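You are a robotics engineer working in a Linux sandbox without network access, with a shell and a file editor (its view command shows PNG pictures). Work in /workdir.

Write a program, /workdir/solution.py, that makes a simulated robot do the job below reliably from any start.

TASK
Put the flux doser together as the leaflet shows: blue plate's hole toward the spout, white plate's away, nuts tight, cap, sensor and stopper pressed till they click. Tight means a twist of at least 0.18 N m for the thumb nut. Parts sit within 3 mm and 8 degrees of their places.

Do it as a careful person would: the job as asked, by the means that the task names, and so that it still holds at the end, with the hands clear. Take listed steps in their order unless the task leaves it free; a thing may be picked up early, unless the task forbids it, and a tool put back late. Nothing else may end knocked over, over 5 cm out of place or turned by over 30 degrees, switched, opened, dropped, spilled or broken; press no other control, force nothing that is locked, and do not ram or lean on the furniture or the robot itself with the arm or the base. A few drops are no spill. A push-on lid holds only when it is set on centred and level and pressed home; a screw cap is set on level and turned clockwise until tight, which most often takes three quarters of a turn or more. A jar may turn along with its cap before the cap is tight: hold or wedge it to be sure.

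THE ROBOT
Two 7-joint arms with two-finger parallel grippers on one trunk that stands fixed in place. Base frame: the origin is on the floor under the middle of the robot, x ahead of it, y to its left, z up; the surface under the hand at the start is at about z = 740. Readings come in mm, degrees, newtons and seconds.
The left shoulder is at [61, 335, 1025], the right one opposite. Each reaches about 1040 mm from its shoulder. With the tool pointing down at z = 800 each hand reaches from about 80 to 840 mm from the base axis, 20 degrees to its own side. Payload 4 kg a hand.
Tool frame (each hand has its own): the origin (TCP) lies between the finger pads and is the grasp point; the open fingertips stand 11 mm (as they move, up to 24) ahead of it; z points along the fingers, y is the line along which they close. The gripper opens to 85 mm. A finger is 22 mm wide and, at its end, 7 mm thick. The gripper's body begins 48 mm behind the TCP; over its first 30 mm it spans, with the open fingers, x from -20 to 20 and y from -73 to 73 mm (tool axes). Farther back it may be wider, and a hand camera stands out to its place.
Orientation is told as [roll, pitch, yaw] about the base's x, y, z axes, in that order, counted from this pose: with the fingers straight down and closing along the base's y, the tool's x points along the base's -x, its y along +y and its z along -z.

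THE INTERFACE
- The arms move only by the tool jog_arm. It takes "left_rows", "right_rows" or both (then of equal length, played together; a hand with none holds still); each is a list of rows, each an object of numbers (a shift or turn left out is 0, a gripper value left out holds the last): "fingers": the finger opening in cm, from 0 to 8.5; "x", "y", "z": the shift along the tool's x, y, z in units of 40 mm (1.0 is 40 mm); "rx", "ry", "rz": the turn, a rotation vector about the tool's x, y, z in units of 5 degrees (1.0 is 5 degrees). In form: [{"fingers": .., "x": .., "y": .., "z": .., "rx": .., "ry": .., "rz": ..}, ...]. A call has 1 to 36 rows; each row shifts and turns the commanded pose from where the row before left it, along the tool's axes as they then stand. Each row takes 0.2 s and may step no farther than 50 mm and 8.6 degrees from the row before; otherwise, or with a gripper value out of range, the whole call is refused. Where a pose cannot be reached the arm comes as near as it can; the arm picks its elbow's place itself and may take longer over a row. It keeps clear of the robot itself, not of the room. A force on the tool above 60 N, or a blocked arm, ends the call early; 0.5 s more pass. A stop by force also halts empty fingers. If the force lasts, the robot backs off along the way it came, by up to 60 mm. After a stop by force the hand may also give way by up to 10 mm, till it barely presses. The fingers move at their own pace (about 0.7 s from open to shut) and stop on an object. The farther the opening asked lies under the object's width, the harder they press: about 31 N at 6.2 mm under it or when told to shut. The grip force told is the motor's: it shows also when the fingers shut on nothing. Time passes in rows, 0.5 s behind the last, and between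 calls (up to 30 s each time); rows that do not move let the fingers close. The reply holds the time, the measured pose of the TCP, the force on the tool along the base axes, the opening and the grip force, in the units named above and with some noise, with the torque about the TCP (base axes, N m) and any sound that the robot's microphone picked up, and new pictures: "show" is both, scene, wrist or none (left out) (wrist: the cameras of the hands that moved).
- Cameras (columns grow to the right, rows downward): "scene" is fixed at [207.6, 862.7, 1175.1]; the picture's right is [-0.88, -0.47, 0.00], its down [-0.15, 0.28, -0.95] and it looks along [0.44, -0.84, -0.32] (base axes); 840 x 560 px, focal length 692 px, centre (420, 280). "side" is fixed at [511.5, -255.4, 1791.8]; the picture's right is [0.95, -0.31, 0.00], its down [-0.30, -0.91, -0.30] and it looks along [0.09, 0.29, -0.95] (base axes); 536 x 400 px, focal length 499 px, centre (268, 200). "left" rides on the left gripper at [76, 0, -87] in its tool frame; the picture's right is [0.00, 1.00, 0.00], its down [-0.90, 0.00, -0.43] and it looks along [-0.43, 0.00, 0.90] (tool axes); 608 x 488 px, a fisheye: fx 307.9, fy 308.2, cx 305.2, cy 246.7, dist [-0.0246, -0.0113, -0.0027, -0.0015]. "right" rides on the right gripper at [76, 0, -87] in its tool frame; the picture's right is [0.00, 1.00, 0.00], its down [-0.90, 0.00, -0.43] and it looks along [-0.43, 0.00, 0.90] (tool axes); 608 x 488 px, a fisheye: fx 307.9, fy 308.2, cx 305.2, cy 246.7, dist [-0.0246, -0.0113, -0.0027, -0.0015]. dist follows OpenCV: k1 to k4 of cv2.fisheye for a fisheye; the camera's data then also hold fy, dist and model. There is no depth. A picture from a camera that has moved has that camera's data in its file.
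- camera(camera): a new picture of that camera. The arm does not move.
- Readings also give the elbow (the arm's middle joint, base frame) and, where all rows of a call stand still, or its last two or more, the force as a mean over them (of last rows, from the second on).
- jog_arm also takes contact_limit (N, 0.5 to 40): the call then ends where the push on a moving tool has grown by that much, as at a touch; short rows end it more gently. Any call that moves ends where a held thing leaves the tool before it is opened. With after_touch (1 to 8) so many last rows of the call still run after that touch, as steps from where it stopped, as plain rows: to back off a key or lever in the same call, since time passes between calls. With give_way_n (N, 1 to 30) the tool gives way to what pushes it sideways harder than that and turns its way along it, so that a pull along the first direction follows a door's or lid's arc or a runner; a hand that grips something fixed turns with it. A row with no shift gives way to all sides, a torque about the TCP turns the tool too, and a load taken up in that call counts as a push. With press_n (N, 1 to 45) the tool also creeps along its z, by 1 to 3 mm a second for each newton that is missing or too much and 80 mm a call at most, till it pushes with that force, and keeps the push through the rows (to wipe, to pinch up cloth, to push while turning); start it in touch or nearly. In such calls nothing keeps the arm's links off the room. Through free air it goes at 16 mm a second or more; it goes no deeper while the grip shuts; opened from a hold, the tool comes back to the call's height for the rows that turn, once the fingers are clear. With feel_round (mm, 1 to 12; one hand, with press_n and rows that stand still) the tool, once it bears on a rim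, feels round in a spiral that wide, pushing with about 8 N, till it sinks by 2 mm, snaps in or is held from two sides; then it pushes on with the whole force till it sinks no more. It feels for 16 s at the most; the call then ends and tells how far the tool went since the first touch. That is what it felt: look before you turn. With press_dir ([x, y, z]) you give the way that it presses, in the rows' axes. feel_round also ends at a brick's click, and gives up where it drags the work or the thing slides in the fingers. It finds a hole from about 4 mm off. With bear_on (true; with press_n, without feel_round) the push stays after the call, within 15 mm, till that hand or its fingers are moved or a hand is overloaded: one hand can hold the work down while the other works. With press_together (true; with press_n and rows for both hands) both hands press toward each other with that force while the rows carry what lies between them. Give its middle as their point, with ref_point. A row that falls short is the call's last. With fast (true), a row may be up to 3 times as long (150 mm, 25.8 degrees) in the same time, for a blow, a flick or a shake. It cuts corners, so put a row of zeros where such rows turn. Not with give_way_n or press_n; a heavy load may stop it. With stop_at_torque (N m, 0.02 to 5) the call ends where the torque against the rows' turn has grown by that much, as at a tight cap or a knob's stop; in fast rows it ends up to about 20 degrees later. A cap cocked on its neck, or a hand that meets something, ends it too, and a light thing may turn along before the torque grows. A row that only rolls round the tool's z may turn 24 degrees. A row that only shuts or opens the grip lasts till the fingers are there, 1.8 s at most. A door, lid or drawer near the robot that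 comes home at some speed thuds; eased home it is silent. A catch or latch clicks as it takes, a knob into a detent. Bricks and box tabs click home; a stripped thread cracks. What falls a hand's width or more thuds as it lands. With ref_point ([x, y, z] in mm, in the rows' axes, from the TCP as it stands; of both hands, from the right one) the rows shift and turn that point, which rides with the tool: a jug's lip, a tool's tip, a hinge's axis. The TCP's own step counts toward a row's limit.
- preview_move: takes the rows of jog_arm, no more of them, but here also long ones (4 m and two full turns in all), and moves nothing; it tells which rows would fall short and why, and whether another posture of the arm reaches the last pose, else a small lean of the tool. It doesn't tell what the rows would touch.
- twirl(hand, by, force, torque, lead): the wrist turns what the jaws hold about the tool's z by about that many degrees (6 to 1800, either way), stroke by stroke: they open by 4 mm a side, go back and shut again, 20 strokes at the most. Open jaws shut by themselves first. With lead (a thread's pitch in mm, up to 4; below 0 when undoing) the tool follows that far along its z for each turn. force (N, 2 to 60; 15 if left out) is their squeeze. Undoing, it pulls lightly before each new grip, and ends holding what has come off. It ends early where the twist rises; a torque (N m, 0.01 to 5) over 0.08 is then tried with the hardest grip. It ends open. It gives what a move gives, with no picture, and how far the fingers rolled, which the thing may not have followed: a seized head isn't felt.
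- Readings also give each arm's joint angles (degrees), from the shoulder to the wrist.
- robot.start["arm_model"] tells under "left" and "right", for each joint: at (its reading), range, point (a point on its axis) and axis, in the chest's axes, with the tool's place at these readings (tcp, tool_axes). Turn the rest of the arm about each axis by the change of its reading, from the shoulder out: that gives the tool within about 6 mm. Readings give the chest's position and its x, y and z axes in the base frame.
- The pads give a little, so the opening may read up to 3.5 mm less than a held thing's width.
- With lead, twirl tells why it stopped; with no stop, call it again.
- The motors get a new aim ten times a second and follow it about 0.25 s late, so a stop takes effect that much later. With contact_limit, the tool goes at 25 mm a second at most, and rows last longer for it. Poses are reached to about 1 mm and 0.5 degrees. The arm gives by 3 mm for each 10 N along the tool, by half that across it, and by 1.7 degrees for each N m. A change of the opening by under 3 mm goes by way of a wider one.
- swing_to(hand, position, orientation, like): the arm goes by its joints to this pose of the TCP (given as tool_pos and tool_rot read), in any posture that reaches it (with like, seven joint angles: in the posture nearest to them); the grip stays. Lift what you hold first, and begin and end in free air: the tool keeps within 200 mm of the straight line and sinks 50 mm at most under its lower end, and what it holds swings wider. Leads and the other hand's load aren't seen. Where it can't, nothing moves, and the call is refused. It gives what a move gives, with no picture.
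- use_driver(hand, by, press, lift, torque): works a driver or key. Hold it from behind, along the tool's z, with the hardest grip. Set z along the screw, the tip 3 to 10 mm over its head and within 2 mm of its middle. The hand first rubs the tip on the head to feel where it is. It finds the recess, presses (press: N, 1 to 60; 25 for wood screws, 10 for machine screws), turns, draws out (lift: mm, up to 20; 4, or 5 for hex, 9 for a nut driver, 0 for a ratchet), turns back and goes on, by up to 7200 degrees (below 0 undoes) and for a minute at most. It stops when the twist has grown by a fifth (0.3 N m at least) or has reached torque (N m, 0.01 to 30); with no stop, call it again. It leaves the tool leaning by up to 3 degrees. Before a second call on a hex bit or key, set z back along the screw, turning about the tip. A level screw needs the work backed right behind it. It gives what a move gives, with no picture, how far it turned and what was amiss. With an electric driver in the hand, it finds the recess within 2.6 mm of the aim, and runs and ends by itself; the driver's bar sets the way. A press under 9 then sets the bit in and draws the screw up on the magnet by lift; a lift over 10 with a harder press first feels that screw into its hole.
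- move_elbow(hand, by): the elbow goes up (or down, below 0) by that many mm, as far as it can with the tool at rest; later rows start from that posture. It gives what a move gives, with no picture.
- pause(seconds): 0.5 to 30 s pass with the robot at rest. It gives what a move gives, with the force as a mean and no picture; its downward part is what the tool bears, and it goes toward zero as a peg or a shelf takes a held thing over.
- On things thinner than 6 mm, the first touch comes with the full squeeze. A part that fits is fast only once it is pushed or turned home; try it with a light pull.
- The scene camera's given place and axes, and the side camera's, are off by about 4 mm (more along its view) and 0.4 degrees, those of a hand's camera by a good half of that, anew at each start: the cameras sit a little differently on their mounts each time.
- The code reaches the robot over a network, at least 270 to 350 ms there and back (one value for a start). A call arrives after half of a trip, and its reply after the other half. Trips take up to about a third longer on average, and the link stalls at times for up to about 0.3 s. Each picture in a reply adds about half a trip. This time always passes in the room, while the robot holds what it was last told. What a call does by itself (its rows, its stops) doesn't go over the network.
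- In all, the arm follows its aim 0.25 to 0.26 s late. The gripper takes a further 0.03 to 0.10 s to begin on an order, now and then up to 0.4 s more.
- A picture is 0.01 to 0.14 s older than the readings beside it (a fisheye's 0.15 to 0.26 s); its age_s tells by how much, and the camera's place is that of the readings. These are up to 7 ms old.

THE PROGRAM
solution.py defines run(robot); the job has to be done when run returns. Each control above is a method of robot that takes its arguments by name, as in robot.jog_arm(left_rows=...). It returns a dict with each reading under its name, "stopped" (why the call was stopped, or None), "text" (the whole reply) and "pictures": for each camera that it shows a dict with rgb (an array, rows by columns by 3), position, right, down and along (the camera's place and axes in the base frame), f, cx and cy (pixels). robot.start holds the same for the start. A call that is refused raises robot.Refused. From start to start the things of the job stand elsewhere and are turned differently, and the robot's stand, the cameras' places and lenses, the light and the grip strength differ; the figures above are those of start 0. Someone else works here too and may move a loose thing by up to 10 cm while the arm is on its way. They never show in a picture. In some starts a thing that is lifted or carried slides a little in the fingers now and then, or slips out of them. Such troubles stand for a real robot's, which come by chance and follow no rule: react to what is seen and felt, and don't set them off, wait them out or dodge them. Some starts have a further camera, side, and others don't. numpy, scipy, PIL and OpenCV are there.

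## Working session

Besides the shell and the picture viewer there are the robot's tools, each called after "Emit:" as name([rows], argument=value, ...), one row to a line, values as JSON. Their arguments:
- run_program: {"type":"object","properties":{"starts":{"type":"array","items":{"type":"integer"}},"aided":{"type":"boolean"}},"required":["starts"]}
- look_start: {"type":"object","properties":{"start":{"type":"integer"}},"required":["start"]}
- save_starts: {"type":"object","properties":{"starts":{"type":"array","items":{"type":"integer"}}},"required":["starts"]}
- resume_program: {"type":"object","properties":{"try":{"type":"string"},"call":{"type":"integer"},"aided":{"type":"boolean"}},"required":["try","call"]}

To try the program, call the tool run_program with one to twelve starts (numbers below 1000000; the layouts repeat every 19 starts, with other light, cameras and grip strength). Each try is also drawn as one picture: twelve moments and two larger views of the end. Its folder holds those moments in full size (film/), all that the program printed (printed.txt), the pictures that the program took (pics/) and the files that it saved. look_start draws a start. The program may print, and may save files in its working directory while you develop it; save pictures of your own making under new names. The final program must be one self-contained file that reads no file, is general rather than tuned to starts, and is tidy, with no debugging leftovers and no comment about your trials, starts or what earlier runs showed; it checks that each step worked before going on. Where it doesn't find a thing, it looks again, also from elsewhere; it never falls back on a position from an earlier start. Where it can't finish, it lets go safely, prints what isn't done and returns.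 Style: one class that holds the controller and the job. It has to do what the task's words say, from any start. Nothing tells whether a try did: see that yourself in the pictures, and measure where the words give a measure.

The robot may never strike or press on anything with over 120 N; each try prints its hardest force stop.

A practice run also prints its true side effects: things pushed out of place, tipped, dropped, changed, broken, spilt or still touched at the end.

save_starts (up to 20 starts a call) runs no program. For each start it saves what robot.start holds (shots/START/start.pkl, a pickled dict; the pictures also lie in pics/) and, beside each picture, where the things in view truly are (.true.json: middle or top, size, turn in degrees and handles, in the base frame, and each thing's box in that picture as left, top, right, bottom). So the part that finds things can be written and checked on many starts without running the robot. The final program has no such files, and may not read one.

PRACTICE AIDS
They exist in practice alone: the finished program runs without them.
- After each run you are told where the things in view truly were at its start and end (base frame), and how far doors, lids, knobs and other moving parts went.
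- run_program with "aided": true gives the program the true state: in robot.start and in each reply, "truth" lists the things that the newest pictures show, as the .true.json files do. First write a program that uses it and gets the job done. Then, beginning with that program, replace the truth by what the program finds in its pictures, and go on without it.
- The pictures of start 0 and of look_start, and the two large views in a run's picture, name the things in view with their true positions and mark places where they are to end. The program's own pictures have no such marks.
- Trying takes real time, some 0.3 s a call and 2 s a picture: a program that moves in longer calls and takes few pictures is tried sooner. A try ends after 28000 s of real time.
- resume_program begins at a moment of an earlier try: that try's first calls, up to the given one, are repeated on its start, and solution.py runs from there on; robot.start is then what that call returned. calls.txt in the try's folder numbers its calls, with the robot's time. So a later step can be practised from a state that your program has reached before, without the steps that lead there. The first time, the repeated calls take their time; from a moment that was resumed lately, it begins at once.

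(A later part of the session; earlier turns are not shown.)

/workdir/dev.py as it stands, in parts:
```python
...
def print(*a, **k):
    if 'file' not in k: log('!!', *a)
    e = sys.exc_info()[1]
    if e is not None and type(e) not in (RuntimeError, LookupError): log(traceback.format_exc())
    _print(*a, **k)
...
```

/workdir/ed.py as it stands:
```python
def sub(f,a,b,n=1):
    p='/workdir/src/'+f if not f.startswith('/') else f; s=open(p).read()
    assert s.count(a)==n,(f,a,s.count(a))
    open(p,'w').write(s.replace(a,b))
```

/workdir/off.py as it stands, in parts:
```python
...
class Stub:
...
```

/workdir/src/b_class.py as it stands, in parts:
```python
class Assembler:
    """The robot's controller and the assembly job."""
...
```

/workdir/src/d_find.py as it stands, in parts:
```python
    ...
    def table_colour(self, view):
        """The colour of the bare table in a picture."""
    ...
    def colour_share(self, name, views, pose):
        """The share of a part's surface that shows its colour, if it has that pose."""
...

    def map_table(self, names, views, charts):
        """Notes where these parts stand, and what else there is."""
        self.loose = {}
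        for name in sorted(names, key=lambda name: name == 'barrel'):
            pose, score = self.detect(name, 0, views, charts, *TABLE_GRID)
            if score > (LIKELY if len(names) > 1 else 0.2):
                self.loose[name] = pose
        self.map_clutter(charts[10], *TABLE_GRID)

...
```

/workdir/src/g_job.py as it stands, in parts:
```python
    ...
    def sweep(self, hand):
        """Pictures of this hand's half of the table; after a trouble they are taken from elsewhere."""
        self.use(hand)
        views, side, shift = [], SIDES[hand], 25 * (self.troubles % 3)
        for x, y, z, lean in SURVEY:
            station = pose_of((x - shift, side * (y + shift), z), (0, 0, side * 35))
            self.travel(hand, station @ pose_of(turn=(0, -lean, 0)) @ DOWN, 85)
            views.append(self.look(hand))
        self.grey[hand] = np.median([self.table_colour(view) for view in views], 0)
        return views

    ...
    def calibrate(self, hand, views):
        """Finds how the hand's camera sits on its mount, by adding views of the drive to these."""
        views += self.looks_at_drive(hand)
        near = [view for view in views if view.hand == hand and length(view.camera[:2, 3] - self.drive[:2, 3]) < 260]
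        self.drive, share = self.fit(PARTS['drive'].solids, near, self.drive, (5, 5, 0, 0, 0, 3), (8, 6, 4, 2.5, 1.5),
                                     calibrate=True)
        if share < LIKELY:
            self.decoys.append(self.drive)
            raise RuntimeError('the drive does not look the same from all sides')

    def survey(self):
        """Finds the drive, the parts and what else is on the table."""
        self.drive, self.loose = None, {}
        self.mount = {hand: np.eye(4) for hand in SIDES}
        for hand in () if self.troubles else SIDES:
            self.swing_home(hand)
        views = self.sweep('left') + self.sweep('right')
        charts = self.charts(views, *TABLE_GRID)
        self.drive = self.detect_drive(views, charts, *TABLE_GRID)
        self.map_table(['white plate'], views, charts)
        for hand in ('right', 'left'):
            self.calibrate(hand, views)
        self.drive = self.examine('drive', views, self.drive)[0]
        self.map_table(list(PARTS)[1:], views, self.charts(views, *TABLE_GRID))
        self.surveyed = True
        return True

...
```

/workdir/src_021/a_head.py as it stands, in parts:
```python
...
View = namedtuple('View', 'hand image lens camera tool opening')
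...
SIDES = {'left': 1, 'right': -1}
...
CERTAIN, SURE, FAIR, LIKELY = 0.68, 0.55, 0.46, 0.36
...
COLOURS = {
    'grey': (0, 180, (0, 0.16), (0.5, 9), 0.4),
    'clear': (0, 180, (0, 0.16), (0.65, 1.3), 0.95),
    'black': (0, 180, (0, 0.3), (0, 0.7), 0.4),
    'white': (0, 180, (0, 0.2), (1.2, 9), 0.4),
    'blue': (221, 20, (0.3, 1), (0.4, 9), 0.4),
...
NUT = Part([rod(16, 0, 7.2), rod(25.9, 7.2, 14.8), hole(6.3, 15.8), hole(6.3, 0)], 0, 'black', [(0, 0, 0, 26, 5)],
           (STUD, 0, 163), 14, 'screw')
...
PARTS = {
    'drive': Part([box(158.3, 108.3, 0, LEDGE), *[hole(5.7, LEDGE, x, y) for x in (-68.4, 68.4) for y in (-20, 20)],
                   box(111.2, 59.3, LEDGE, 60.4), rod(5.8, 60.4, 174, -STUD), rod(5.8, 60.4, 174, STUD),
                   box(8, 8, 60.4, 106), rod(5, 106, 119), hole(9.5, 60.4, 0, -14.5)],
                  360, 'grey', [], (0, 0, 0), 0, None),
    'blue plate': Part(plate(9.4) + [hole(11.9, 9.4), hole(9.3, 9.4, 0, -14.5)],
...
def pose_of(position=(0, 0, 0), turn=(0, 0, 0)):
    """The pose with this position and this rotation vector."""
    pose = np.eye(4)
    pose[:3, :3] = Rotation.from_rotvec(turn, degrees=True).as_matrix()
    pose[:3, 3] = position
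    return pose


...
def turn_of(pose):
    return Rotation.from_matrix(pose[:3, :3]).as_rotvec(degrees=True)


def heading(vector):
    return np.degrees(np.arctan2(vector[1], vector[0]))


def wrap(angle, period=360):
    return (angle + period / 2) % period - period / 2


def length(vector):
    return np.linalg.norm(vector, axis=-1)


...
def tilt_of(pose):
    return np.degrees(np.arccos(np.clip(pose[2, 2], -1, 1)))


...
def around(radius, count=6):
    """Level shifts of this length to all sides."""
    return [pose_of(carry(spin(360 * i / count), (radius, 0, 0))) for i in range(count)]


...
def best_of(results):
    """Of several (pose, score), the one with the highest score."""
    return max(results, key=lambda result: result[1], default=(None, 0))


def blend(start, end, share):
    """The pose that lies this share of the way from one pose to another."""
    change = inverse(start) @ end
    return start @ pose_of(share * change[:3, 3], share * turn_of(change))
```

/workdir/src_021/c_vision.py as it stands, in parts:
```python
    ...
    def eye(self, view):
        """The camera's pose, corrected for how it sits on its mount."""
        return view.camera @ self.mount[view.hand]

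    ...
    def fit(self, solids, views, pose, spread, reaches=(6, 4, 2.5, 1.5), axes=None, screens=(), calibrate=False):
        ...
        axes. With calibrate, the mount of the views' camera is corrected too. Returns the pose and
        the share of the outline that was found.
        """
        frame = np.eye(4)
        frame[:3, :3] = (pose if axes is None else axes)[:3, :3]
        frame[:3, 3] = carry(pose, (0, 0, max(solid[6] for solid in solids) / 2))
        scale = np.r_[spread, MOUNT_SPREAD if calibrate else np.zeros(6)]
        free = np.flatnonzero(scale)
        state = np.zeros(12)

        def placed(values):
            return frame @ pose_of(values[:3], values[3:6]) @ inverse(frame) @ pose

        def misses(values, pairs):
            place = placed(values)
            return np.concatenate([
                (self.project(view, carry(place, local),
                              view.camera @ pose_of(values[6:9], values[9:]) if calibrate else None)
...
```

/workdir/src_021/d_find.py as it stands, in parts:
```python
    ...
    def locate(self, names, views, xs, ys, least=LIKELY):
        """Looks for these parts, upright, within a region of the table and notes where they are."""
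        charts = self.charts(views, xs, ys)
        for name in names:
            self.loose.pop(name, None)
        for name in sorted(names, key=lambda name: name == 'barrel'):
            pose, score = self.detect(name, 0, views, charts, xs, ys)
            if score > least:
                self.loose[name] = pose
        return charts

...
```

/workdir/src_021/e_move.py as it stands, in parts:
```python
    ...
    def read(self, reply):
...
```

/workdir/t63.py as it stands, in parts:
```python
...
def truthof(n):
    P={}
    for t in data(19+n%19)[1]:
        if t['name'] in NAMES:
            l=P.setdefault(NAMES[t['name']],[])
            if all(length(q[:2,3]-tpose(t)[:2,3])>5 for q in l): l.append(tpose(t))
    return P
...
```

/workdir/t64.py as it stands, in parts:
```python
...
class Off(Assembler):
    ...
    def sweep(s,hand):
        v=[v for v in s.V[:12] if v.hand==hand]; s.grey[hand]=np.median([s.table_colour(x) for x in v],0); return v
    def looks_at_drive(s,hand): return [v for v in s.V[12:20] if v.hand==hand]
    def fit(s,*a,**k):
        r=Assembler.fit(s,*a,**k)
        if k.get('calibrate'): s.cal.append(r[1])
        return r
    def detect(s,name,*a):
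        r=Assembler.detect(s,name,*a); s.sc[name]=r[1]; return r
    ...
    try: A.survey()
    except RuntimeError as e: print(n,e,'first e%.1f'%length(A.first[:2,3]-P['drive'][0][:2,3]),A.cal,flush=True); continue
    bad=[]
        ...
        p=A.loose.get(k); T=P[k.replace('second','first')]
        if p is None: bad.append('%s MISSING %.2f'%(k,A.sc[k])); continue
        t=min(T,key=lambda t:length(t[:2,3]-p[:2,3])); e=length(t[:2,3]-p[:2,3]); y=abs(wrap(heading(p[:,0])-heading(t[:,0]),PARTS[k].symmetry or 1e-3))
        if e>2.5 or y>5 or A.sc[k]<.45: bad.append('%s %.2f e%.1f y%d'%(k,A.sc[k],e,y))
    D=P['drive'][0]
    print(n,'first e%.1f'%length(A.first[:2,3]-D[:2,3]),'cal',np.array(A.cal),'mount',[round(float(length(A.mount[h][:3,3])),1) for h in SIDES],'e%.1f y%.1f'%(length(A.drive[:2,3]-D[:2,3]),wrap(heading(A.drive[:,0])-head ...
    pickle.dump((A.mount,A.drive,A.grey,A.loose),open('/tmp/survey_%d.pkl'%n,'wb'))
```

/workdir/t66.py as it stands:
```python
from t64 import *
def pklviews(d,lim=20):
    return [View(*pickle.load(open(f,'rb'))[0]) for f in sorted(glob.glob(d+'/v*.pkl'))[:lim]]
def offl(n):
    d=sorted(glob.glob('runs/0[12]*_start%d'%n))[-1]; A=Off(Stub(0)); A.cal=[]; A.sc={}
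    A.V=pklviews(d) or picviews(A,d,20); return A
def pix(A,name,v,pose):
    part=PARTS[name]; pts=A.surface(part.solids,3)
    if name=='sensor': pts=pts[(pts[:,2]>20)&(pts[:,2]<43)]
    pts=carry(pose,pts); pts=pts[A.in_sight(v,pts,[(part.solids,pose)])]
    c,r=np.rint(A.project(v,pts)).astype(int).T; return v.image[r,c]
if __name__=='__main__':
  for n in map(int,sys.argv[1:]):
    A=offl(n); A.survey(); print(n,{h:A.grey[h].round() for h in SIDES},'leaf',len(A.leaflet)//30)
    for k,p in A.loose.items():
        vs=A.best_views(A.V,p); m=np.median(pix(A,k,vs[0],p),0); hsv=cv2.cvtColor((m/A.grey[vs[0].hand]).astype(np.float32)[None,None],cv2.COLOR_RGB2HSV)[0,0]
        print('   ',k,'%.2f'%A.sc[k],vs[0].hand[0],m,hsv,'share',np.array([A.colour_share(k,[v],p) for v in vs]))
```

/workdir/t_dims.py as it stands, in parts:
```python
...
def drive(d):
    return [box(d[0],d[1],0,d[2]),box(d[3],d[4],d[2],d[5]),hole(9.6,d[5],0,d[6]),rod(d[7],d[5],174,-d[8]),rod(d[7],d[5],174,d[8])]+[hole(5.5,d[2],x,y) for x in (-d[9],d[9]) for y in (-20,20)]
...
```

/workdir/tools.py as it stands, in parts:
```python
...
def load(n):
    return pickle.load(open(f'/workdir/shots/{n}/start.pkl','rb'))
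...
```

```bash
cd /workdir && cat > t67.py <<'E'
from t66 import *
import collections
def closes():
  for f in sorted(glob.glob('runs/01[4-8]*/log.txt')+glob.glob('runs/020*/log.txt')):
    last=None
    for l in open(f):
        m=re.match(r'\s+close@(\d+) .* score ([\d.]+) TRUE (.*) off \[(.*)\] tilt (\d+)',l)
        if m and last!=m.group(1):
            last=m.group(1)
            if int(m.group(5))<3 and np.linalg.norm(np.array(m.group(4).split(),float))<3: yield f[:-8],int(m.group(1)),m.group(3)
if __name__=='__main__':
  D=collections.defaultdict(list); A=Assembler(Stub(0))
  for d,n,name in closes():
    v,A.mount,A.grey,A.drive,A.built,_,A.loose=pickle.load(open(f'{d}/v{n:03d}.pkl','rb')); v=View(*v)
    if name not in A.loose or tilt_of(A.loose[name])>3: continue
    p,_=A.fit(PARTS[name].solids,[v],A.loose[name],(4,4,0,0,0,3))
    px=pix(A,name,v,p); m=np.median(px,0); hsv=cv2.cvtColor((m/A.grey[v.hand]).astype(np.float32)[None,None],cv2.COLOR_RGB2HSV)[0,0]
    D[name.split()[-1] if 'nut' in name else name].append((A.colour_share(name,[v],p),*hsv,A.grey[v.hand].mean(),int(d.split('start')[1]),n))
  for k,v in D.items():
    v=np.array(sorted(v)); print(k,len(v),COLOURS[PARTS.get(k,NUT).colour],'share',np.percentile(v[:,0],[0,5,50]),'h',np.percentile(wrap(v[:,1]),[0,50,100]).round(),'s',np.percentile(v[:,2],[0,50,100]),'v',np.percentile(v[:,3],[0,50,100]));print('     ',v[0],v[1])
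E
export OMP_NUM_THREADS=1 OPENBLAS_NUM_THREADS=1; timeout 570 python3 t67.py
```

```text
housing 89 (0, 180, (0, 0.3), (0, 0.7), 0.4) share [0.54 0.83 0.96] h [-139.  -33.   36.] s [0.01 0.03 0.07] v [0.32 0.46 0.65]
      [  0.54 346.89   0.03   0.65 142.75  68.    69.  ] [  0.71  10.18   0.04   0.64 167.92 106.    94.  ]
sensor 55 (20, 9, (0.42, 1), (0.5, 9), 0.35) share [0.71 0.78 0.88] h [14. 20. 23.] s [0.65 0.79 0.89] v [0.73 1.02 1.27]
      [  0.71  19.52   0.75   0.82 170.83  57.    56.  ] [  0.73  14.49   0.8    0.78 138.33 133.   358.  ]
stopper 69 (50, 10, (0.55, 1), (0.8, 9), 0.4) share [0.42 0.45 0.63] h [44. 46. 57.] s [0.68 0.77 0.83] v [0.8  0.98 1.22]
      [  0.42  47.55   0.8    0.8  128.   130.   267.  ] [  0.44  52.1    0.83   0.86 133.   110.   317.  ]
nut 121 (0, 180, (0, 0.3), (0, 0.7), 0.4) share [0.47 0.92 0.98] h [-148.   23.  164.] s [0.01 0.05 0.29] v [0.18 0.37 0.56]
      [  0.47 163.8    0.29   0.45 127.67 111.   240.  ] [  0.65 124.09   0.03   0.41 109.33 102.   233.  ]
cap 78 (2, 9, (0.45, 1), (0.5, 9), 0.4) share [0.5  0.52 0.58] h [-2.  2.  4.] s [0.58 0.64 0.74] v [0.7  0.81 1.06]
      [  0.5    0.77   0.65   0.74 123.5  112.   125.  ] [  0.51   1.07   0.63   0.76 142.75  68.   102.  ]
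stirrer 87 (0, 180, (0, 0.16), (0.5, 9), 0.4) share [0.44 0.52 0.61] h [-171.   18.   95.] s [0.   0.02 0.08] v [0.43 0.6  0.81]
      [  0.44 199.4    0.02   0.43 122.33 127.   117.  ] [  0.49  38.01   0.04   0.46 147.17  97.   109.  ]
barrel 67 (0, 180, (0, 0.16), (0.65, 1.3), 0.95) share [0.94 0.97 1.  ] h [-180.  155.  180.] s [0.   0.02 0.05] v [0.79 0.93 1.13]
      [  0.94 144.99   0.02   1.13 126.83 130.   151.  ] [  0.95 196.98   0.03   0.99 149.17 125.   329.  ]
blue plate 77 (221, 20, (0.3, 1), (0.4, 9), 0.4) share [0.86 0.88 0.93] h [-143. -139. -136.] s [0.51 0.65 0.76] v [0.93 1.16 1.41]
      [  0.86 218.64   0.61   1.3  162.83  65.    46.  ] [  0.87 224.37   0.53   1.29 145.5   74.    46.  ]
wheel 71 (32, 8, (0.25, 0.75), (0.45, 1.7), 0.4) share [0.65 0.67 0.73] h [29. 34. 39.] s [0.34 0.45 0.56] v [0.6  0.85 1.12]
      [  0.65  33.29   0.39   0.82 130.5   99.    60.  ] [  0.65  35.16   0.35   0.88 136.5   80.    58.  ]
white plate 93 (0, 180, (0, 0.2), (1.2, 9), 0.4) share [0.6  0.64 0.78] h [ 13.  32. 162.] s [0.02 0.07 0.1 ] v [1.24 1.53 1.79]
      [  0.6   32.71   0.06   1.24 174.17  81.    79.  ] [  0.62  16.76   0.05   1.29 161.   104.   142.  ]
holder 61 (148, 20, (0.3, 1), (0.4, 9), 0.4) share [0.79 0.8  0.9 ] h [144. 147. 150.] s [0.5  0.68 0.76] v [0.77 1.06 1.25]
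      [  0.79 148.26   0.74   0.83 142.5   82.   125.  ] [  0.8  144.71   0.52   1.16 124.67  74.   133.  ]
```

```bash
cd /workdir && cat > /tmp/e4.py <<'E'
import sys; sys.path.insert(0,'/workdir')
from ed import sub
sub('g_job.py','''        self.grey[hand] = np.median([self.table_colour(view) for view in views], 0)
''','''        grey = np.median([self.table_colour(view) for view in views], 0)
        # White is clipped in a bright picture, yet has to stay well above the grey that it is compared with.
        self.grey[hand] = grey * min(1, 172 / grey.mean())
''')
sub('d_find.py','''            if score > (LIKELY if len(names) > 1 else 0.2):''','''            if score > least:''')
sub('d_find.py','''    def map_table(self, names, views, charts):''','''    def map_table(self, names, views, charts, least=LIKELY):''')
sub('g_job.py','''        self.map_table(['white plate'], views, charts)''','''        self.map_table(['white plate'], views, charts, least=0.2)''')
E
python3 /tmp/e4.py; sed -i 's/s.grey\[hand\]=np.median(\[s.table_colour(x) for x in v\],0); return v/g=np.median([s.table_colour(x) for x in v],0); s.grey[hand]=g*min(1,172\/g.mean()); return v/' t64.py
cat > t68.py <<'E'
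from t66 import *
def check(A,n,tag=''):
    P=truthof(n); t0=time.time()
    try: A.survey()
    except RuntimeError as e: print(n,tag,'FAIL',e,'first e%.1f'%length(A.first[:2,3]-P['drive'][0][:2,3]) if hasattr(A,'first') else '',A.cal,flush=True); return
    bad=[]
    for k in list(PARTS)[1:]:
        p=A.loose.get(k); T=P[k.replace('second','first')]
        if p is None: bad.append('%s MISSING %.2f'%(k,A.sc[k])); continue
        t=min(T,key=lambda t:length(t[:2,3]-p[:2,3])); e=length(t[:2,3]-p[:2,3]); y=abs(wrap(heading(p[:,0])-heading(t[:,0]),PARTS[k].symmetry or 1e-3))
        if e>2.5 or y>5 or A.sc[k]<.45: bad.append('%s %.2f e%.1f y%d'%(k,A.sc[k],e,y))
    D=P['drive'][0]
    print(n,tag,'first e%.1f'%length(A.first[:2,3]-D[:2,3]),'cal',np.array(A.cal),'mount',[round(float(length(A.mount[h][:3,3])),1) for h in SIDES],'e%.1f y%.1f'%(length(A.drive[:2,3]-D[:2,3]),wrap(heading(A.drive[:,0])-heading(D[:,0]))),'leaf',len(A.leaflet)//30,bad,flush=True)
if __name__=='__main__':
  for n in list(range(89,113))[int(sys.argv[1])::2]+[m for m in range(125,147) if m!=139][int(sys.argv[1])::2]:
    A=offl(n); r=np.random.default_rng(n); M={h:pose_of(r.normal(0,(2.2,2.2,3.5)),r.normal(0,.25,3)) for h in SIDES}
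    G={h:np.exp(r.normal(0,.14)+r.normal(0,.03,3)) for h in SIDES}
    A.V=[v._replace(camera=v.camera@M[v.hand],image=np.clip(cv2.GaussianBlur(v.image,(0,0),.6)*G[v.hand]+r.normal(0,2,v.image.shape),0,255).astype(np.uint8)) for v in A.V]
    check(A,n,str([int(np.median([A.table_colour(v).mean() for v in A.V[:12] if v.hand==h])) for h in SIDES]))
E
export OMP_NUM_THREADS=1 OPENBLAS_NUM_THREADS=1; (timeout 570 python3 t68.py 0 > o1.txt 2>&1 & timeout 570 python3 t68.py 1 > o2.txt 2>&1; wait); cat o1.txt o2.txt
```

```text
89 [138, 87] first e1.3 cal [0.77 0.75] mount [4.5, 3.5] e1.1 y0.5 leaf 73 []
91 [151, 161] first e3.0 cal [0.76 0.7 ] mount [6.6, 4.9] e0.5 y0.4 leaf 67 []
93 [143, 177] first e1.3 cal [0.77 0.73] mount [6.8, 3.4] e0.6 y0.5 leaf 76 []
95 [103, 132] first e2.0 cal [0.76 0.73] mount [7.1, 5.2] e0.4 y0.4 leaf 98 []
97 [135, 132] first e3.6 cal [0.78 0.76] mount [4.7, 2.6] e0.4 y0.1 leaf 96 []
99 [141, 115] first e3.5 cal [0.42 0.71] mount [1.2, 4.4] e0.9 y0.4 leaf 100 ['wheel 0.52 e2.9 y0', 'barrel 0.52 e3.9 y0', 'holder 0.58 e3.8 y0', 'first nut 0.54 e4.1 y0', 'second nut 0.47 e3.8 y0', 'stopper 0.51 e3.2 y0', 'sensor 0.44 e3.0 y0']
101 [100, 105] first e3.4 cal [0.73 0.74] mount [4.7, 4.4] e0.8 y0.5 leaf 84 ['barrel 0.37 e3.2 y0']
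103 [125, 126] first e3.9 cal [0.74 0.74] mount [4.7, 3.7] e1.0 y-0.3 leaf 50 []
105 [162, 104] first e4.0 cal [0.71 0.7 ] mount [6.7, 6.2] e1.1 y0.5 leaf 122 ['barrel 0.45 e3.0 y0']
107 [146, 151] first e5.6 cal [0.66 0.7 ] mount [5.1, 4.2] e1.0 y-0.0 leaf 88 []
109 [126, 135] first e2.4 cal [0.73 0.72] mount [4.4, 4.1] e1.2 y0.4 leaf 64 []
111 [112, 99] first e3.8 cal [0.73 0.7 ] mount [4.6, 2.1] e0.7 y0.4 leaf 76 []
125 [108, 138] first e5.7 cal [0.65 0.4 ] mount [3.9, 5.5] e0.7 y0.2 leaf 111 ['blue plate 0.53 e8.8 y0', 'wheel 0.52 e8.6 y0', 'housing 0.59 e9.0 y0', 'stirrer 0.60 e9.0 y0', 'cap 0.47 e8.8 y0', 'second nut 0.40 e0.7 y0']
127 [117, 98] first e4.3 cal [0.76 0.75] mount [7.9, 4.8] e0.9 y0.4 leaf 85 []
129 [129, 100] first e6.4 cal [0.71 0.68] mount [5.2, 3.2] e0.2 y0.4 leaf 73 []
131 [104, 127] first e1.1 cal [0.75 0.71] mount [6.4, 2.2] e0.4 y0.4 leaf 93 []
133 [176, 113] first e6.5 cal [0.43 0.71] mount [4.0, 4.0] e0.3 y0.5 leaf 56 ['barrel 0.48 e5.9 y0', 'holder 0.79 e5.4 y0', 'first nut 0.57 e5.9 y0', 'stopper 0.44 e1.1 y0', 'sensor MISSING 0.34']
135 [116, 85] first e6.3 cal [0.47 0.71] mount [7.2, 7.6] e0.5 y0.0 leaf 113 []
137 [130, 121] FAIL the drive does not look the same from all sides first e9.3 [0.3384825855867105]
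140 [135, 153] first e2.6 cal [0.74 0.72] mount [8.2, 4.2] e0.6 y0.0 leaf 68 []
142 [115, 115] first e4.3 cal [0.71 0.65] mount [4.9, 5.3] e0.4 y0.3 leaf 136 []
144 [130, 108] first e4.6 cal [0.48 0.71] mount [4.3, 7.8] e0.7 y0.0 leaf 74 ['barrel 0.43 e0.7 y0', 'stopper 0.73 e3.6 y0', 'sensor 0.37 e0.9 y0']
146 [167, 133] first e6.0 cal [0.48 0.76] mount [5.1, 3.0] e0.4 y0.4 leaf 68 ['barrel 0.49 e4.8 y0', 'holder 0.46 e4.2 y0', 'first nut 0.49 e6.5 y0', 'second nut 0.48 e5.8 y0', 'stopper 0.40 e5.9 y0']
90 [120, 132] first e2.5 cal [0.7  0.71] mount [4.4, 5.4] e0.1 y0.6 leaf 53 []
92 [151, 116] first e10.4 cal [0.45 0.45] mount [2.0, 5.6] e5.2 y0.2 leaf 52 ['wheel 0.61 e7.3 y0', 'white plate 0.44 e7.3 y0', 'stirrer 0.56 e7.4 y1', 'cap 0.66 e7.0 y0']
94 [116, 116] first e2.5 cal [0.74 0.73] mount [4.5, 3.9] e0.4 y0.1 leaf 99 []
96 [117, 194] first e2.6 cal [0.6  0.67] mount [8.1, 7.0] e1.1 y0.4 leaf 92 []
98 [153, 105] first e5.0 cal [0.7 0.7] mount [4.1, 3.1] e0.6 y-0.4 leaf 105 []
100 [147, 114] first e1.9 cal [0.72 0.75] mount [7.4, 4.1] e1.3 y-0.1 leaf 60 []
102 [123, 103] first e4.7 cal [0.72 0.71] mount [5.2, 8.8] e0.6 y-0.0 leaf 70 []
104 [160, 195] first e5.0 cal [0.67 0.7 ] mount [4.6, 5.1] e0.8 y0.4 leaf 139 ['first nut 0.60 e2.6 y0']
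106 [180, 139] first e1.7 cal [0.69 0.79] mount [4.1, 2.5] e0.7 y0.4 leaf 97 []
108 [154, 113] first e8.7 cal [0.41 0.41] mount [6.1, 3.5] e7.2 y0.4 leaf 72 ['blue plate 0.88 e7.4 y0', 'wheel 0.42 e7.3 y0', 'housing MISSING 0.20', 'white plate 0.62 e7.8 y0', 'stirrer 0.77 e7.2 y0', 'cap 0.54 e8.0 y0', 'barrel 0.48 e8.5 y0', 'holder 0.44 e7.7 y0', 'first nut 0.46 e9.6 y0', 'second nut 0.45 e10.5 y0', 'stopper 0.45 e8.0 y0', 'sensor 0.42 e6.8 y0']
110 [148, 104] first e0.6 cal [0.67 0.76] mount [2.2, 6.1] e0.4 y0.4 leaf 52 []
112 [114, 93] first e4.1 cal [0.72 0.72] mount [5.8, 6.9] e0.7 y0.5 leaf 92 []
126 [143, 99] first e3.0 cal [0.69 0.75] mount [9.9, 1.7] e0.7 y0.0 leaf 85 []
128 [129, 101] first e6.1 cal [0.73 0.72] mount [4.6, 2.4] e1.2 y0.5 leaf 64 []
130 [97, 151] first e3.4 cal [0.7  0.71] mount [2.1, 7.4] e0.5 y0.4 leaf 69 []
132 [151, 121] first e2.0 cal [0.75 0.69] mount [4.4, 8.2] e1.1 y0.1 leaf 96 []
134 [112, 116] first e5.9 cal [0.45 0.71] mount [1.7, 2.8] e1.4 y0.5 leaf 116 ['holder 0.70 e3.2 y0', 'second nut 0.44 e1.1 y0', 'sensor 0.44 e1.4 y0']
136 [182, 120] first e1.3 cal [0.72 0.7 ] mount [5.8, 5.5] e1.0 y-0.4 leaf 75 []
138 [142, 92] FAIL the drive does not look the same from all sides first e7.9 [0.30521439587348154]
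141 [176, 133] first e4.2 cal [0.7  0.72] mount [4.1, 2.7] e0.3 y-0.2 leaf 59 []
143 [112, 123] first e3.2 cal [0.74 0.62] mount [1.7, 6.0] e0.6 y0.5 leaf 141 ['barrel 0.50 e2.7 y0']
145 [137, 131] first e4.8 cal [0.71 0.74] mount [6.8, 2.1] e0.3 y0.0 leaf 87 []
```

```bash
cd /workdir && grep -h calibrated runs/01[3-8]*/log.txt runs/020*/log.txt | awk '{print $2}' | sort -n | head -12 | tr '\n' ' '; cat > /tmp/e5.py <<'E'
import sys; sys.path.insert(0,'/workdir')
from ed import sub
sub('c_vision.py','''        state = np.zeros(12)
''','''        mount = self.mount[views[0].hand] if calibrate else np.eye(4)
        state = np.r_[np.zeros(6), mount[:3, 3], turn_of(mount)]
''')
sub('g_job.py','''        self.drive, share = self.fit(PARTS['drive'].solids, near, self.drive, (5, 5, 0, 0, 0, 3), (8, 6, 4, 2.5, 1.5),
                                     calibrate=True)
        if share < LIKELY:
''','''        fit = partial(self.fit, PARTS['drive'].solids, reaches=(12, 9, 6, 4, 2.5, 1.5))
        apparent = [best_of([fit([view], shift @ self.drive, (6, 6, 4, 0, 0, 3))
                             for shift in [np.eye(4)] + around(9)])[0] for view in views[-4:]]
        middle = blend(blend(*apparent[:2], 0.5), blend(*apparent[2:], 0.5), 0.5)
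        found = []
        for mount in [np.eye(4)] + around(5) + around(10, 8):
            self.mount[hand] = mount
            pose, share = fit(near, middle, (5, 5, 0, 0, 0, 3), calibrate=True)
            pose, share = fit(near, pose, (5, 5, 0, 0, 0, 3), reaches=(6, 4, 2.5, 1.5), calibrate=True)
            found.append(((pose, self.mount[hand]), share))
            if share > CERTAIN:
                break
        (self.drive, self.mount[hand]), share = best_of(found)
        if share < FAIR:
''')
E
python3 /tmp/e5.py; python3 - <<'E'
s=open('/workdir/t64.py').read()
s=s.replace("""        if k.get('calibrate'): s.cal.append(r[1])
        return r
""","""        if k.get('calibrate'): s.tries.append(r[1])
        return r
    def calibrate(s,*a):
        s.tries=[]; t=time.time()
        try: Assembler.calibrate(s,*a)
        finally: s.cal+=[max(s.tries[1::2]),np.argmax(np.array(s.tries[1::2])>max(s.tries[1::2])-.03),round(time.time()-t)]
""")
open('/workdir/t64.py','w').write(s)
E
export OMP_NUM_THREADS=1 OPENBLAS_NUM_THREADS=1; (timeout 570 python3 t68.py 0 > o1.txt 2>&1 & timeout 570 python3 t68.py 1 > o2.txt 2>&1; wait); cat o1.txt o2.txt | sed 's/\.  */ /g'
```

```text
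0.66 0.67 0.67 0.69 0.69 0.69 0.7 0.7 0.7 0.7 0.7 0.71 89 [138, 87] first e1.3 cal [0.78 0 3 0.75 0 3 ] mount [2.4, 1.5] e1.1 y0.5 leaf 60 ['cap 0.41 e1.9 y0', 'second nut 0.45 e1.6 y0']
91 [151, 161] first e3.0 cal [0.76 0 5 0.7  0 3 ] mount [2.4, 1.0] e0.5 y0.3 leaf 64 ['wheel 0.41 e1.6 y4', 'white plate 0.41 e1.4 y0', 'stirrer 0.44 e1.3 y0', 'cap 0.39 e0.8 y0', 'stopper 0.44 e2.2 y0', 'sensor 0.43 e0.8 y0']
93 [143, 177] first e1.3 cal [0.77 0 2 0.73 0 2 ] mount [3.9, 2.7] e0.7 y0.5 leaf 79 ['housing 0.41 e1.5 y0', 'white plate 0.41 e1.9 y0', 'cap MISSING 0.35']
95 [103, 132] first e2.0 cal [0.76 0 3 0.73 0 3 ] mount [1.3, 2.6] e0.3 y0.3 leaf 99 ['blue plate 0.42 e1.3 y0', 'wheel 0.45 e0.1 y0', 'white plate 0.44 e3.8 y0', 'second nut 0.44 e1.0 y0', 'stopper 0.64 e2.6 y0', 'sensor 0.49 e2.7 y0']
97 [135, 132] first e3.6 cal [0.78 0 3 0.75 0 3 ] mount [0.9, 2.5] e0.5 y0.1 leaf 92 []
99 [141, 115] first e3.5 cal [0.71 0 4 0.71 0 4 ] mount [1.3, 4.9] e0.7 y0.5 leaf 108 ['barrel 0.49 e578.1 y0', 'second nut 0.43 e0.2 y0', 'stopper 0.44 e0.8 y0']
101 [100, 105] first e3.4 cal [0.73 0 4 0.74 0 3 ] mount [3.6, 4.1] e0.8 y0.5 leaf 84 ['blue plate 0.55 e2.7 y0', 'cap 0.41 e1.4 y0', 'barrel 0.38 e497.9 y0']
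103 [125, 126] first e3.9 cal [0.74 0 3 0.74 0 3 ] mount [3.8, 1.2] e1.1 y-0.3 leaf 59 []
105 [162, 104] first e4.0 cal [0.7 0 3 0.7 0 3 ] mount [6.5, 5.1] e1.2 y0.5 leaf 136 ['barrel 0.45 e4.3 y0', 'holder 0.44 e2.1 y0', 'second nut 0.42 e1.7 y0']
107 [146, 151] first e5.6 cal [0.72 0 3 0.7  0 3 ] mount [2.5, 6.1] e0.9 y-0.0 leaf 88 ['wheel 0.39 e3.4 y2', 'cap MISSING 0.31']
109 [126, 135] first e2.4 cal [0.73 0 2 0.71 0 3 ] mount [2.6, 3.2] e1.2 y0.5 leaf 53 ['cap 0.44 e0.6 y0', 'sensor 0.41 e1.1 y0']
111 [112, 99] first e3.8 cal [0.73 0 3 0.69 0 3 ] mount [2.5, 1.9] e0.6 y0.4 leaf 78 ['white plate 0.55 e3.6 y0', 'stirrer 0.45 e1.5 y3', 'cap 0.37 e1.2 y0']
125 [108, 138] first e5.7 cal [ 0.65  0 22 0.72  1 3 ] mount [9.5, 4.4] e0.6 y0.2 leaf 111 []
127 [117, 98] first e4.3 cal [0.75 0 3 0.75 0 3 ] mount [5.5, 3.4] e0.9 y0.3 leaf 85 ['blue plate 0.41 e2.0 y0', 'housing 0.42 e2.4 y0', 'stirrer 0.38 e0.9 y5', 'cap MISSING 0.34', 'sensor 0.43 e0.4 y0']
129 [129, 100] first e6.4 cal [0.71 0 3 0.68 0 4 ] mount [5.2, 1.3] e0.3 y0.4 leaf 73 []
131 [104, 127] first e1.1 cal [0.75 0 3 0.71 0 4 ] mount [2.6, 1.0] e0.7 y0.4 leaf 100 ['housing 0.37 e2.6 y1', 'white plate 0.40 e1.2 y0', 'cap MISSING 0.35']
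133 [176, 113] first e6.5 cal [0.73 0 2 0.73 0 2 ] mount [2.9, 3.9] e0.1 y0.4 leaf 57 ['holder 0.45 e1.9 y0', 'second nut 0.43 e1.3 y0']
90 [120, 132] first e2.5 cal [0.7 0 4 0.7 0 4 ] mount [2.7, 4.9] e0.3 y0.6 leaf 64 []
92 [151, 116] first e10.4 cal [0.73 0 4 0.7  0 5 ] mount [9.2, 4.0] e1.0 y0.6 leaf 51 ['first nut 0.42 e1.8 y0', 'second nut 0.40 e0.5 y0', 'sensor 0.44 e2.4 y0']
94 [116, 116] first e2.5 cal [0.74 0 3 0.72 0 5 ] mount [3.7, 3.2] e0.4 y0.1 leaf 110 []
96 [117, 194] first e2.6 cal [ 0.6   0 21 0.67  0 12 ] mount [0.4, 2.1] e1.1 y0.4 leaf 119 ['blue plate 0.48 e2.7 y0', 'wheel 0.43 e1.4 y0', 'housing 0.38 e504.6 y29', 'white plate MISSING 0.33', 'stirrer 0.41 e2.9 y2', 'cap 0.36 e1.9 y0', 'barrel 0.43 e3.0 y0', 'holder 0.41 e2.6 y0', 'first nut 0.51 e4.7 y0', 'second nut 0.38 e0.3 y0', 'stopper 0.43 e2.5 y0']
98 [153, 105] first e5.0 cal [0.7 0 4 0.7 0 4 ] mount [2.8, 1.9] e0.2 y-0.1 leaf 105 []
100 [147, 114] first e1.9 cal [0.72 0 3 0.75 0 3 ] mount [3.9, 2.7] e1.3 y0.0 leaf 71 ['housing 0.44 e3.0 y0', 'white plate 0.48 e2.7 y0', 'cap 0.42 e4.7 y0', 'holder 0.42 e3.3 y0', 'stopper 0.40 e3.9 y0', 'sensor 0.54 e3.8 y0']
102 [123, 103] first e4.7 cal [0.72 0 4 0.71 0 3 ] mount [4.8, 2.8] e0.6 y0.1 leaf 60 ['barrel 0.43 e2.6 y0', 'holder MISSING 0.32', 'second nut 0.39 e1.1 y0', 'stopper 0.41 e3.5 y0']
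104 [160, 195] first e5.0 cal [ 0.67  0 20 0.7   0 4 ] mount [3.7, 5.1] e1.0 y0.4 leaf 139 []
106 [180, 139] first e1.7 cal [0.69 0 4 0.79 0 3 ] mount [4.0, 2.5] e0.7 y0.4 leaf 97 []
108 [154, 113] first e8.7 cal [0.79 0 3 0.76 0 3 ] mount [7.2, 5.8] e0.3 y0.4 leaf 75 ['blue plate 0.44 e1.1 y0', 'white plate 0.43 e1.9 y178', 'cap MISSING 0.35']
110 [148, 104] first e0.6 cal [ 0.67  0 15 0.76  0 3 ] mount [1.0, 5.5] e0.5 y0.4 leaf 63 []
112 [114, 93] first e4.1 cal [0.71 0 3 0.72 0 3 ] mount [4.4, 3.2] e0.6 y0.5 leaf 100 ['blue plate 0.64 e2.6 y0', 'wheel MISSING 0.19', 'housing 0.49 e2.7 y0', 'white plate 0.45 e1.3 y0', 'stirrer 0.61 e2.6 y0', 'cap 0.37 e0.6 y0', 'barrel 0.43 e1.8 y0', 'holder 0.41 e2.4 y0', 'stopper 0.43 e0.5 y0']
126 [143, 99] first e3.0 cal [0.69 0 3 0.75 0 3 ] mount [4.0, 1.0] e0.7 y0.0 leaf 84 ['wheel 0.47 e3.2 y0', 'housing 0.37 e4.6 y0', 'cap MISSING 0.33']
128 [129, 101] first e6.1 cal [0.73 0 2 0.72 0 3 ] mount [4.2, 1.1] e1.2 y0.5 leaf 64 []
130 [97, 151] first e3.4 cal [0.7 0 3 0.7 0 3 ] mount [1.3, 3.9] e0.4 y0.4 leaf 59 ['barrel 0.45 e1.0 y0', 'second nut 0.38 e1.2 y0', 'sensor 0.37 e1.7 y0']
```

```bash
cd /workdir && python3 - <<'E'
from ed import sub
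sub('g_job.py',"shift @ self.drive, (6, 6, 4, 0, 0, 3))","shift @ self.drive, (5, 5, 0, 0, 0, 3))")
sub('g_job.py','''        fit = partial(self.fit, PARTS['drive'].solids, reaches=(12, 9, 6, 4, 2.5, 1.5))
        apparent = [best_of([fit([view], shift @ self.drive, (5, 5, 0, 0, 0, 3))
                             for shift in [np.eye(4)] + around(9)])[0] for view in views[-4:]]
''','''        fit = partial(self.fit, PARTS['drive'].solids, spread=(5, 5, 0, 0, 0, 3), reaches=(12, 9, 6, 4, 2.5, 1.5))
        # Seen from four sides, the drive seems off its place to four sides.
        apparent = [best_of([fit([view], shift @ self.drive) for shift in [np.eye(4)] + around(9)])[0]
                    for view in views[-4:]]
''')
sub('g_job.py','''            pose, share = fit(near, middle, (5, 5, 0, 0, 0, 3), calibrate=True)
            pose, share = fit(near, pose, (5, 5, 0, 0, 0, 3), reaches=(6, 4, 2.5, 1.5), calibrate=True)
''','''            pose, _ = fit(near, middle, calibrate=True)
            pose, share = fit(near, pose, reaches=(6, 4, 2.5, 1.5), calibrate=True)
''')
E
export OMP_NUM_THREADS=1 OPENBLAS_NUM_THREADS=1; (timeout 900 python3 t68.py 0 > o1.txt 2>&1 & timeout 900 python3 t68.py 1 > o2.txt 2>&1; wait); cat o1.txt o2.txt | sed 's/\.  */ /g'
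```

```text
Still running in the background as job /tmp/bash_jobs.1000/241cb79123c2 (pid 3810).
```

```bash
cat /tmp/bash_jobs.1000/241cb79123c2/stdout | cut -c1-200
```

```text
89 [138, 87] first e1.3 cal [0.77 0 3 0.75 0 3 ] mount [4.5, 3.5] e1.1 y0.5 leaf 73 []
91 [151, 161] first e3.0 cal [0.76 0 3 0.7  0 3 ] mount [6.6, 4.9] e0.5 y0.4 leaf 67 []
93 [143, 177] first e1.3 cal [0.77 0 3 0.73 0 2 ] mount [6.8, 3.4] e0.6 y0.5 leaf 76 []
95 [103, 132] first e2.0 cal [0.76 0 2 0.73 0 2 ] mount [7.1, 5.2] e0.4 y0.4 leaf 98 []
97 [135, 132] first e3.6 cal [0.78 0 2 0.75 0 3 ] mount [4.7, 2.6] e0.4 y0.1 leaf 96 []
99 [141, 115] first e3.5 cal [0.71 0 3 0.71 0 2 ] mount [1.2, 6.6] e0.8 y0.6 leaf 107 []
101 [100, 105] first e3.4 cal [0.73 0 3 0.74 0 3 ] mount [4.7, 4.4] e0.8 y0.5 leaf 84 ['barrel 0.37 e3.2 y0']
103 [125, 126] first e3.9 cal [0.74 0 3 0.74 0 3 ] mount [4.7, 3.7] e1.0 y-0.3 leaf 50 []
105 [162, 104] first e4.0 cal [0.71 0 4 0.7  0 3 ] mount [6.9, 6.3] e1.1 y0.5 leaf 122 ['barrel 0.44 e3.4 y0']
107 [146, 151] first e5.6 cal [0.72 0 3 0.7  0 3 ] mount [5.1, 6.3] e0.9 y-0.0 leaf 89 []
109 [126, 135] first e2.4 cal [0.73 0 2 0.72 0 3 ] mount [4.4, 4.1] e1.2 y0.4 leaf 64 []
111 [112, 99] first e3.8 cal [0.73 0 3 0.7  0 3 ] mount [4.6, 2.1] e0.7 y0.4 leaf 76 []
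125 [108, 138] first e5.7 cal [ 0.65  0 15 0.72  1 2 ] mount [9.5, 5.5] e0.6 y0.2 leaf 110 []
127 [117, 98] first e4.3 cal [0.76 0 2 0.75 0 2 ] mount [7.9, 4.8] e0.9 y0.4 leaf 85 []
129 [129, 100] first e6.4 cal [0.71 0 2 0.68 0 2 ] mount [5.2, 3.2] e0.2 y0.4 leaf 73 []
131 [104, 127] first e1.1 cal [0.75 0 3 0.71 0 2 ] mount [6.4, 2.2] e0.4 y0.4 leaf 93 []
133 [176, 113] first e6.5 cal [0.74 0 2 0.73 0 2 ] mount [4.1, 5.4] e0.2 y0.4 leaf 60 []
135 [116, 85] first e6.3 cal [0.72 0 3 0.71 0 3 ] mount [7.2, 7.9] e0.5 y0.0 leaf 113 []
137 [130, 121] first e9.3 cal [0.72 3 4 0.72 0 2 ] mount [7.9, 8.6] e0.7 y0.5 leaf 128 []
140 [135, 153] first e2.6 cal [0.74 0 2 0.72 0 2 ] mount [8.2, 4.3] e0.6 y0.0 leaf 68 []
142 [115, 115] first e4.3 cal [ 0.71  0 2 0.65  0 10 ] mount [4.9, 5.3] e0.4 y0.3 leaf 136 []
144 [130, 108] first e4.6 cal [ 0.66  0 19 0.71  0 3 ] mount [4.3, 9.6] e0.8 y0.1 leaf 63 []
146 [167, 133] first e6.0 cal [0.78 0 2 0.76 0 2 ] mount [5.1, 6.0] e0.3 y0.4 leaf 84 []
90 [120, 132] first e2.5 cal [0.7  0 2 0.71 0 3 ] mount [4.4, 5.4] e0.1 y0.6 leaf 53 []
92 [151, 116] first e10.4 cal [0.74 0 3 0.71 0 3 ] mount [9.2, 6.2] e0.7 y0.4 leaf 70 []
94 [116, 116] first e2.5 cal [0.74 0 3 0.72 0 2 ] mount [4.5, 3.9] e0.4 y0.1 leaf 99 []
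96 [117, 194] first e2.6 cal [ 0.6   0 14 0.67  0 11 ] mount [8.1, 7.0] e1.1 y0.4 leaf 92 []
98 [153, 105] first e5.0 cal [0.7 0 2 0.7 0 2 ] mount [4.1, 3.0] e0.6 y-0.4 leaf 105 []
100 [147, 114] first e1.9 cal [0.72 0 3 0.75 0 4 ] mount [7.4, 4.1] e1.3 y-0.1 leaf 60 []
102 [123, 103] first e4.7 cal [0.72 0 3 0.71 0 3 ] mount [5.2, 8.8] e0.6 y-0.0 leaf 70 []
104 [160, 195] first e5.0 cal [ 0.67  0 17 0.7   0 3 ] mount [4.6, 5.1] e0.8 y0.4 leaf 139 []
106 [180, 139] first e1.7 cal [0.69 0 3 0.79 0 3 ] mount [4.0, 2.5] e0.7 y0.4 leaf 97 []
108 [154, 113] first e8.7 cal [0.79 0 3 0.76 0 2 ] mount [9.3, 6.0] e0.2 y0.4 leaf 94 []
110 [148, 104] first e0.6 cal [ 0.67  0 12 0.76  0 2 ] mount [2.2, 6.3] e0.4 y0.4 leaf 52 []
112 [114, 93] first e4.1 cal [0.72 0 2 0.72 0 2 ] mount [5.8, 6.9] e0.7 y0.5 leaf 92 []
126 [143, 99] first e3.0 cal [0.69 0 2 0.75 0 3 ] mount [9.9, 1.7] e0.7 y0.0 leaf 85 []
128 [129, 101] first e6.1 cal [0.73 0 2 0.72 0 2 ] mount [4.6, 2.4] e1.2 y0.5 leaf 64 []
130 [97, 151] first e3.4 cal [0.7  0 2 0.71 0 3 ] mount [2.1, 7.4] e0.5 y0.4 leaf 69 []
132 [151, 121] first e2.0 cal [0.75 0 3 0.69 0 3 ] mount [4.4, 8.2] e1.1 y0.1 leaf 96 []
134 [112, 116] first e5.9 cal [ 0.67  0 18 0.71  0 3 ] mount [1.7, 4.4] e1.3 y0.4 leaf 116 []
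136 [182, 120] first e1.3 cal [0.71 0 2 0.7  0 2 ] mount [5.8, 5.5] e1.0 y-0.4 leaf 75 []
138 [142, 92] first e7.9 cal [0.69 0 3 0.73 0 3 ] mount [8.5, 6.3] e0.3 y-0.1 leaf 68 []
141 [176, 133] first e4.2 cal [0.7  0 2 0.72 0 3 ] mount [4.1, 2.7] e0.3 y-0.2 leaf 59 []
143 [112, 123] first e3.2 cal [ 0.74  0 3 0.62  0 16 ] mount [1.7, 6.0] e0.6 y0.5 leaf 141 ['barrel 0.50 e2.7 y0']
145 [137, 131] first e4.8 cal [0.72 0 2 0.74 0 2 ] mount [6.8, 2.1] e0.3 y0.0 leaf 87 []
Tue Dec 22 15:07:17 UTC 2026
```

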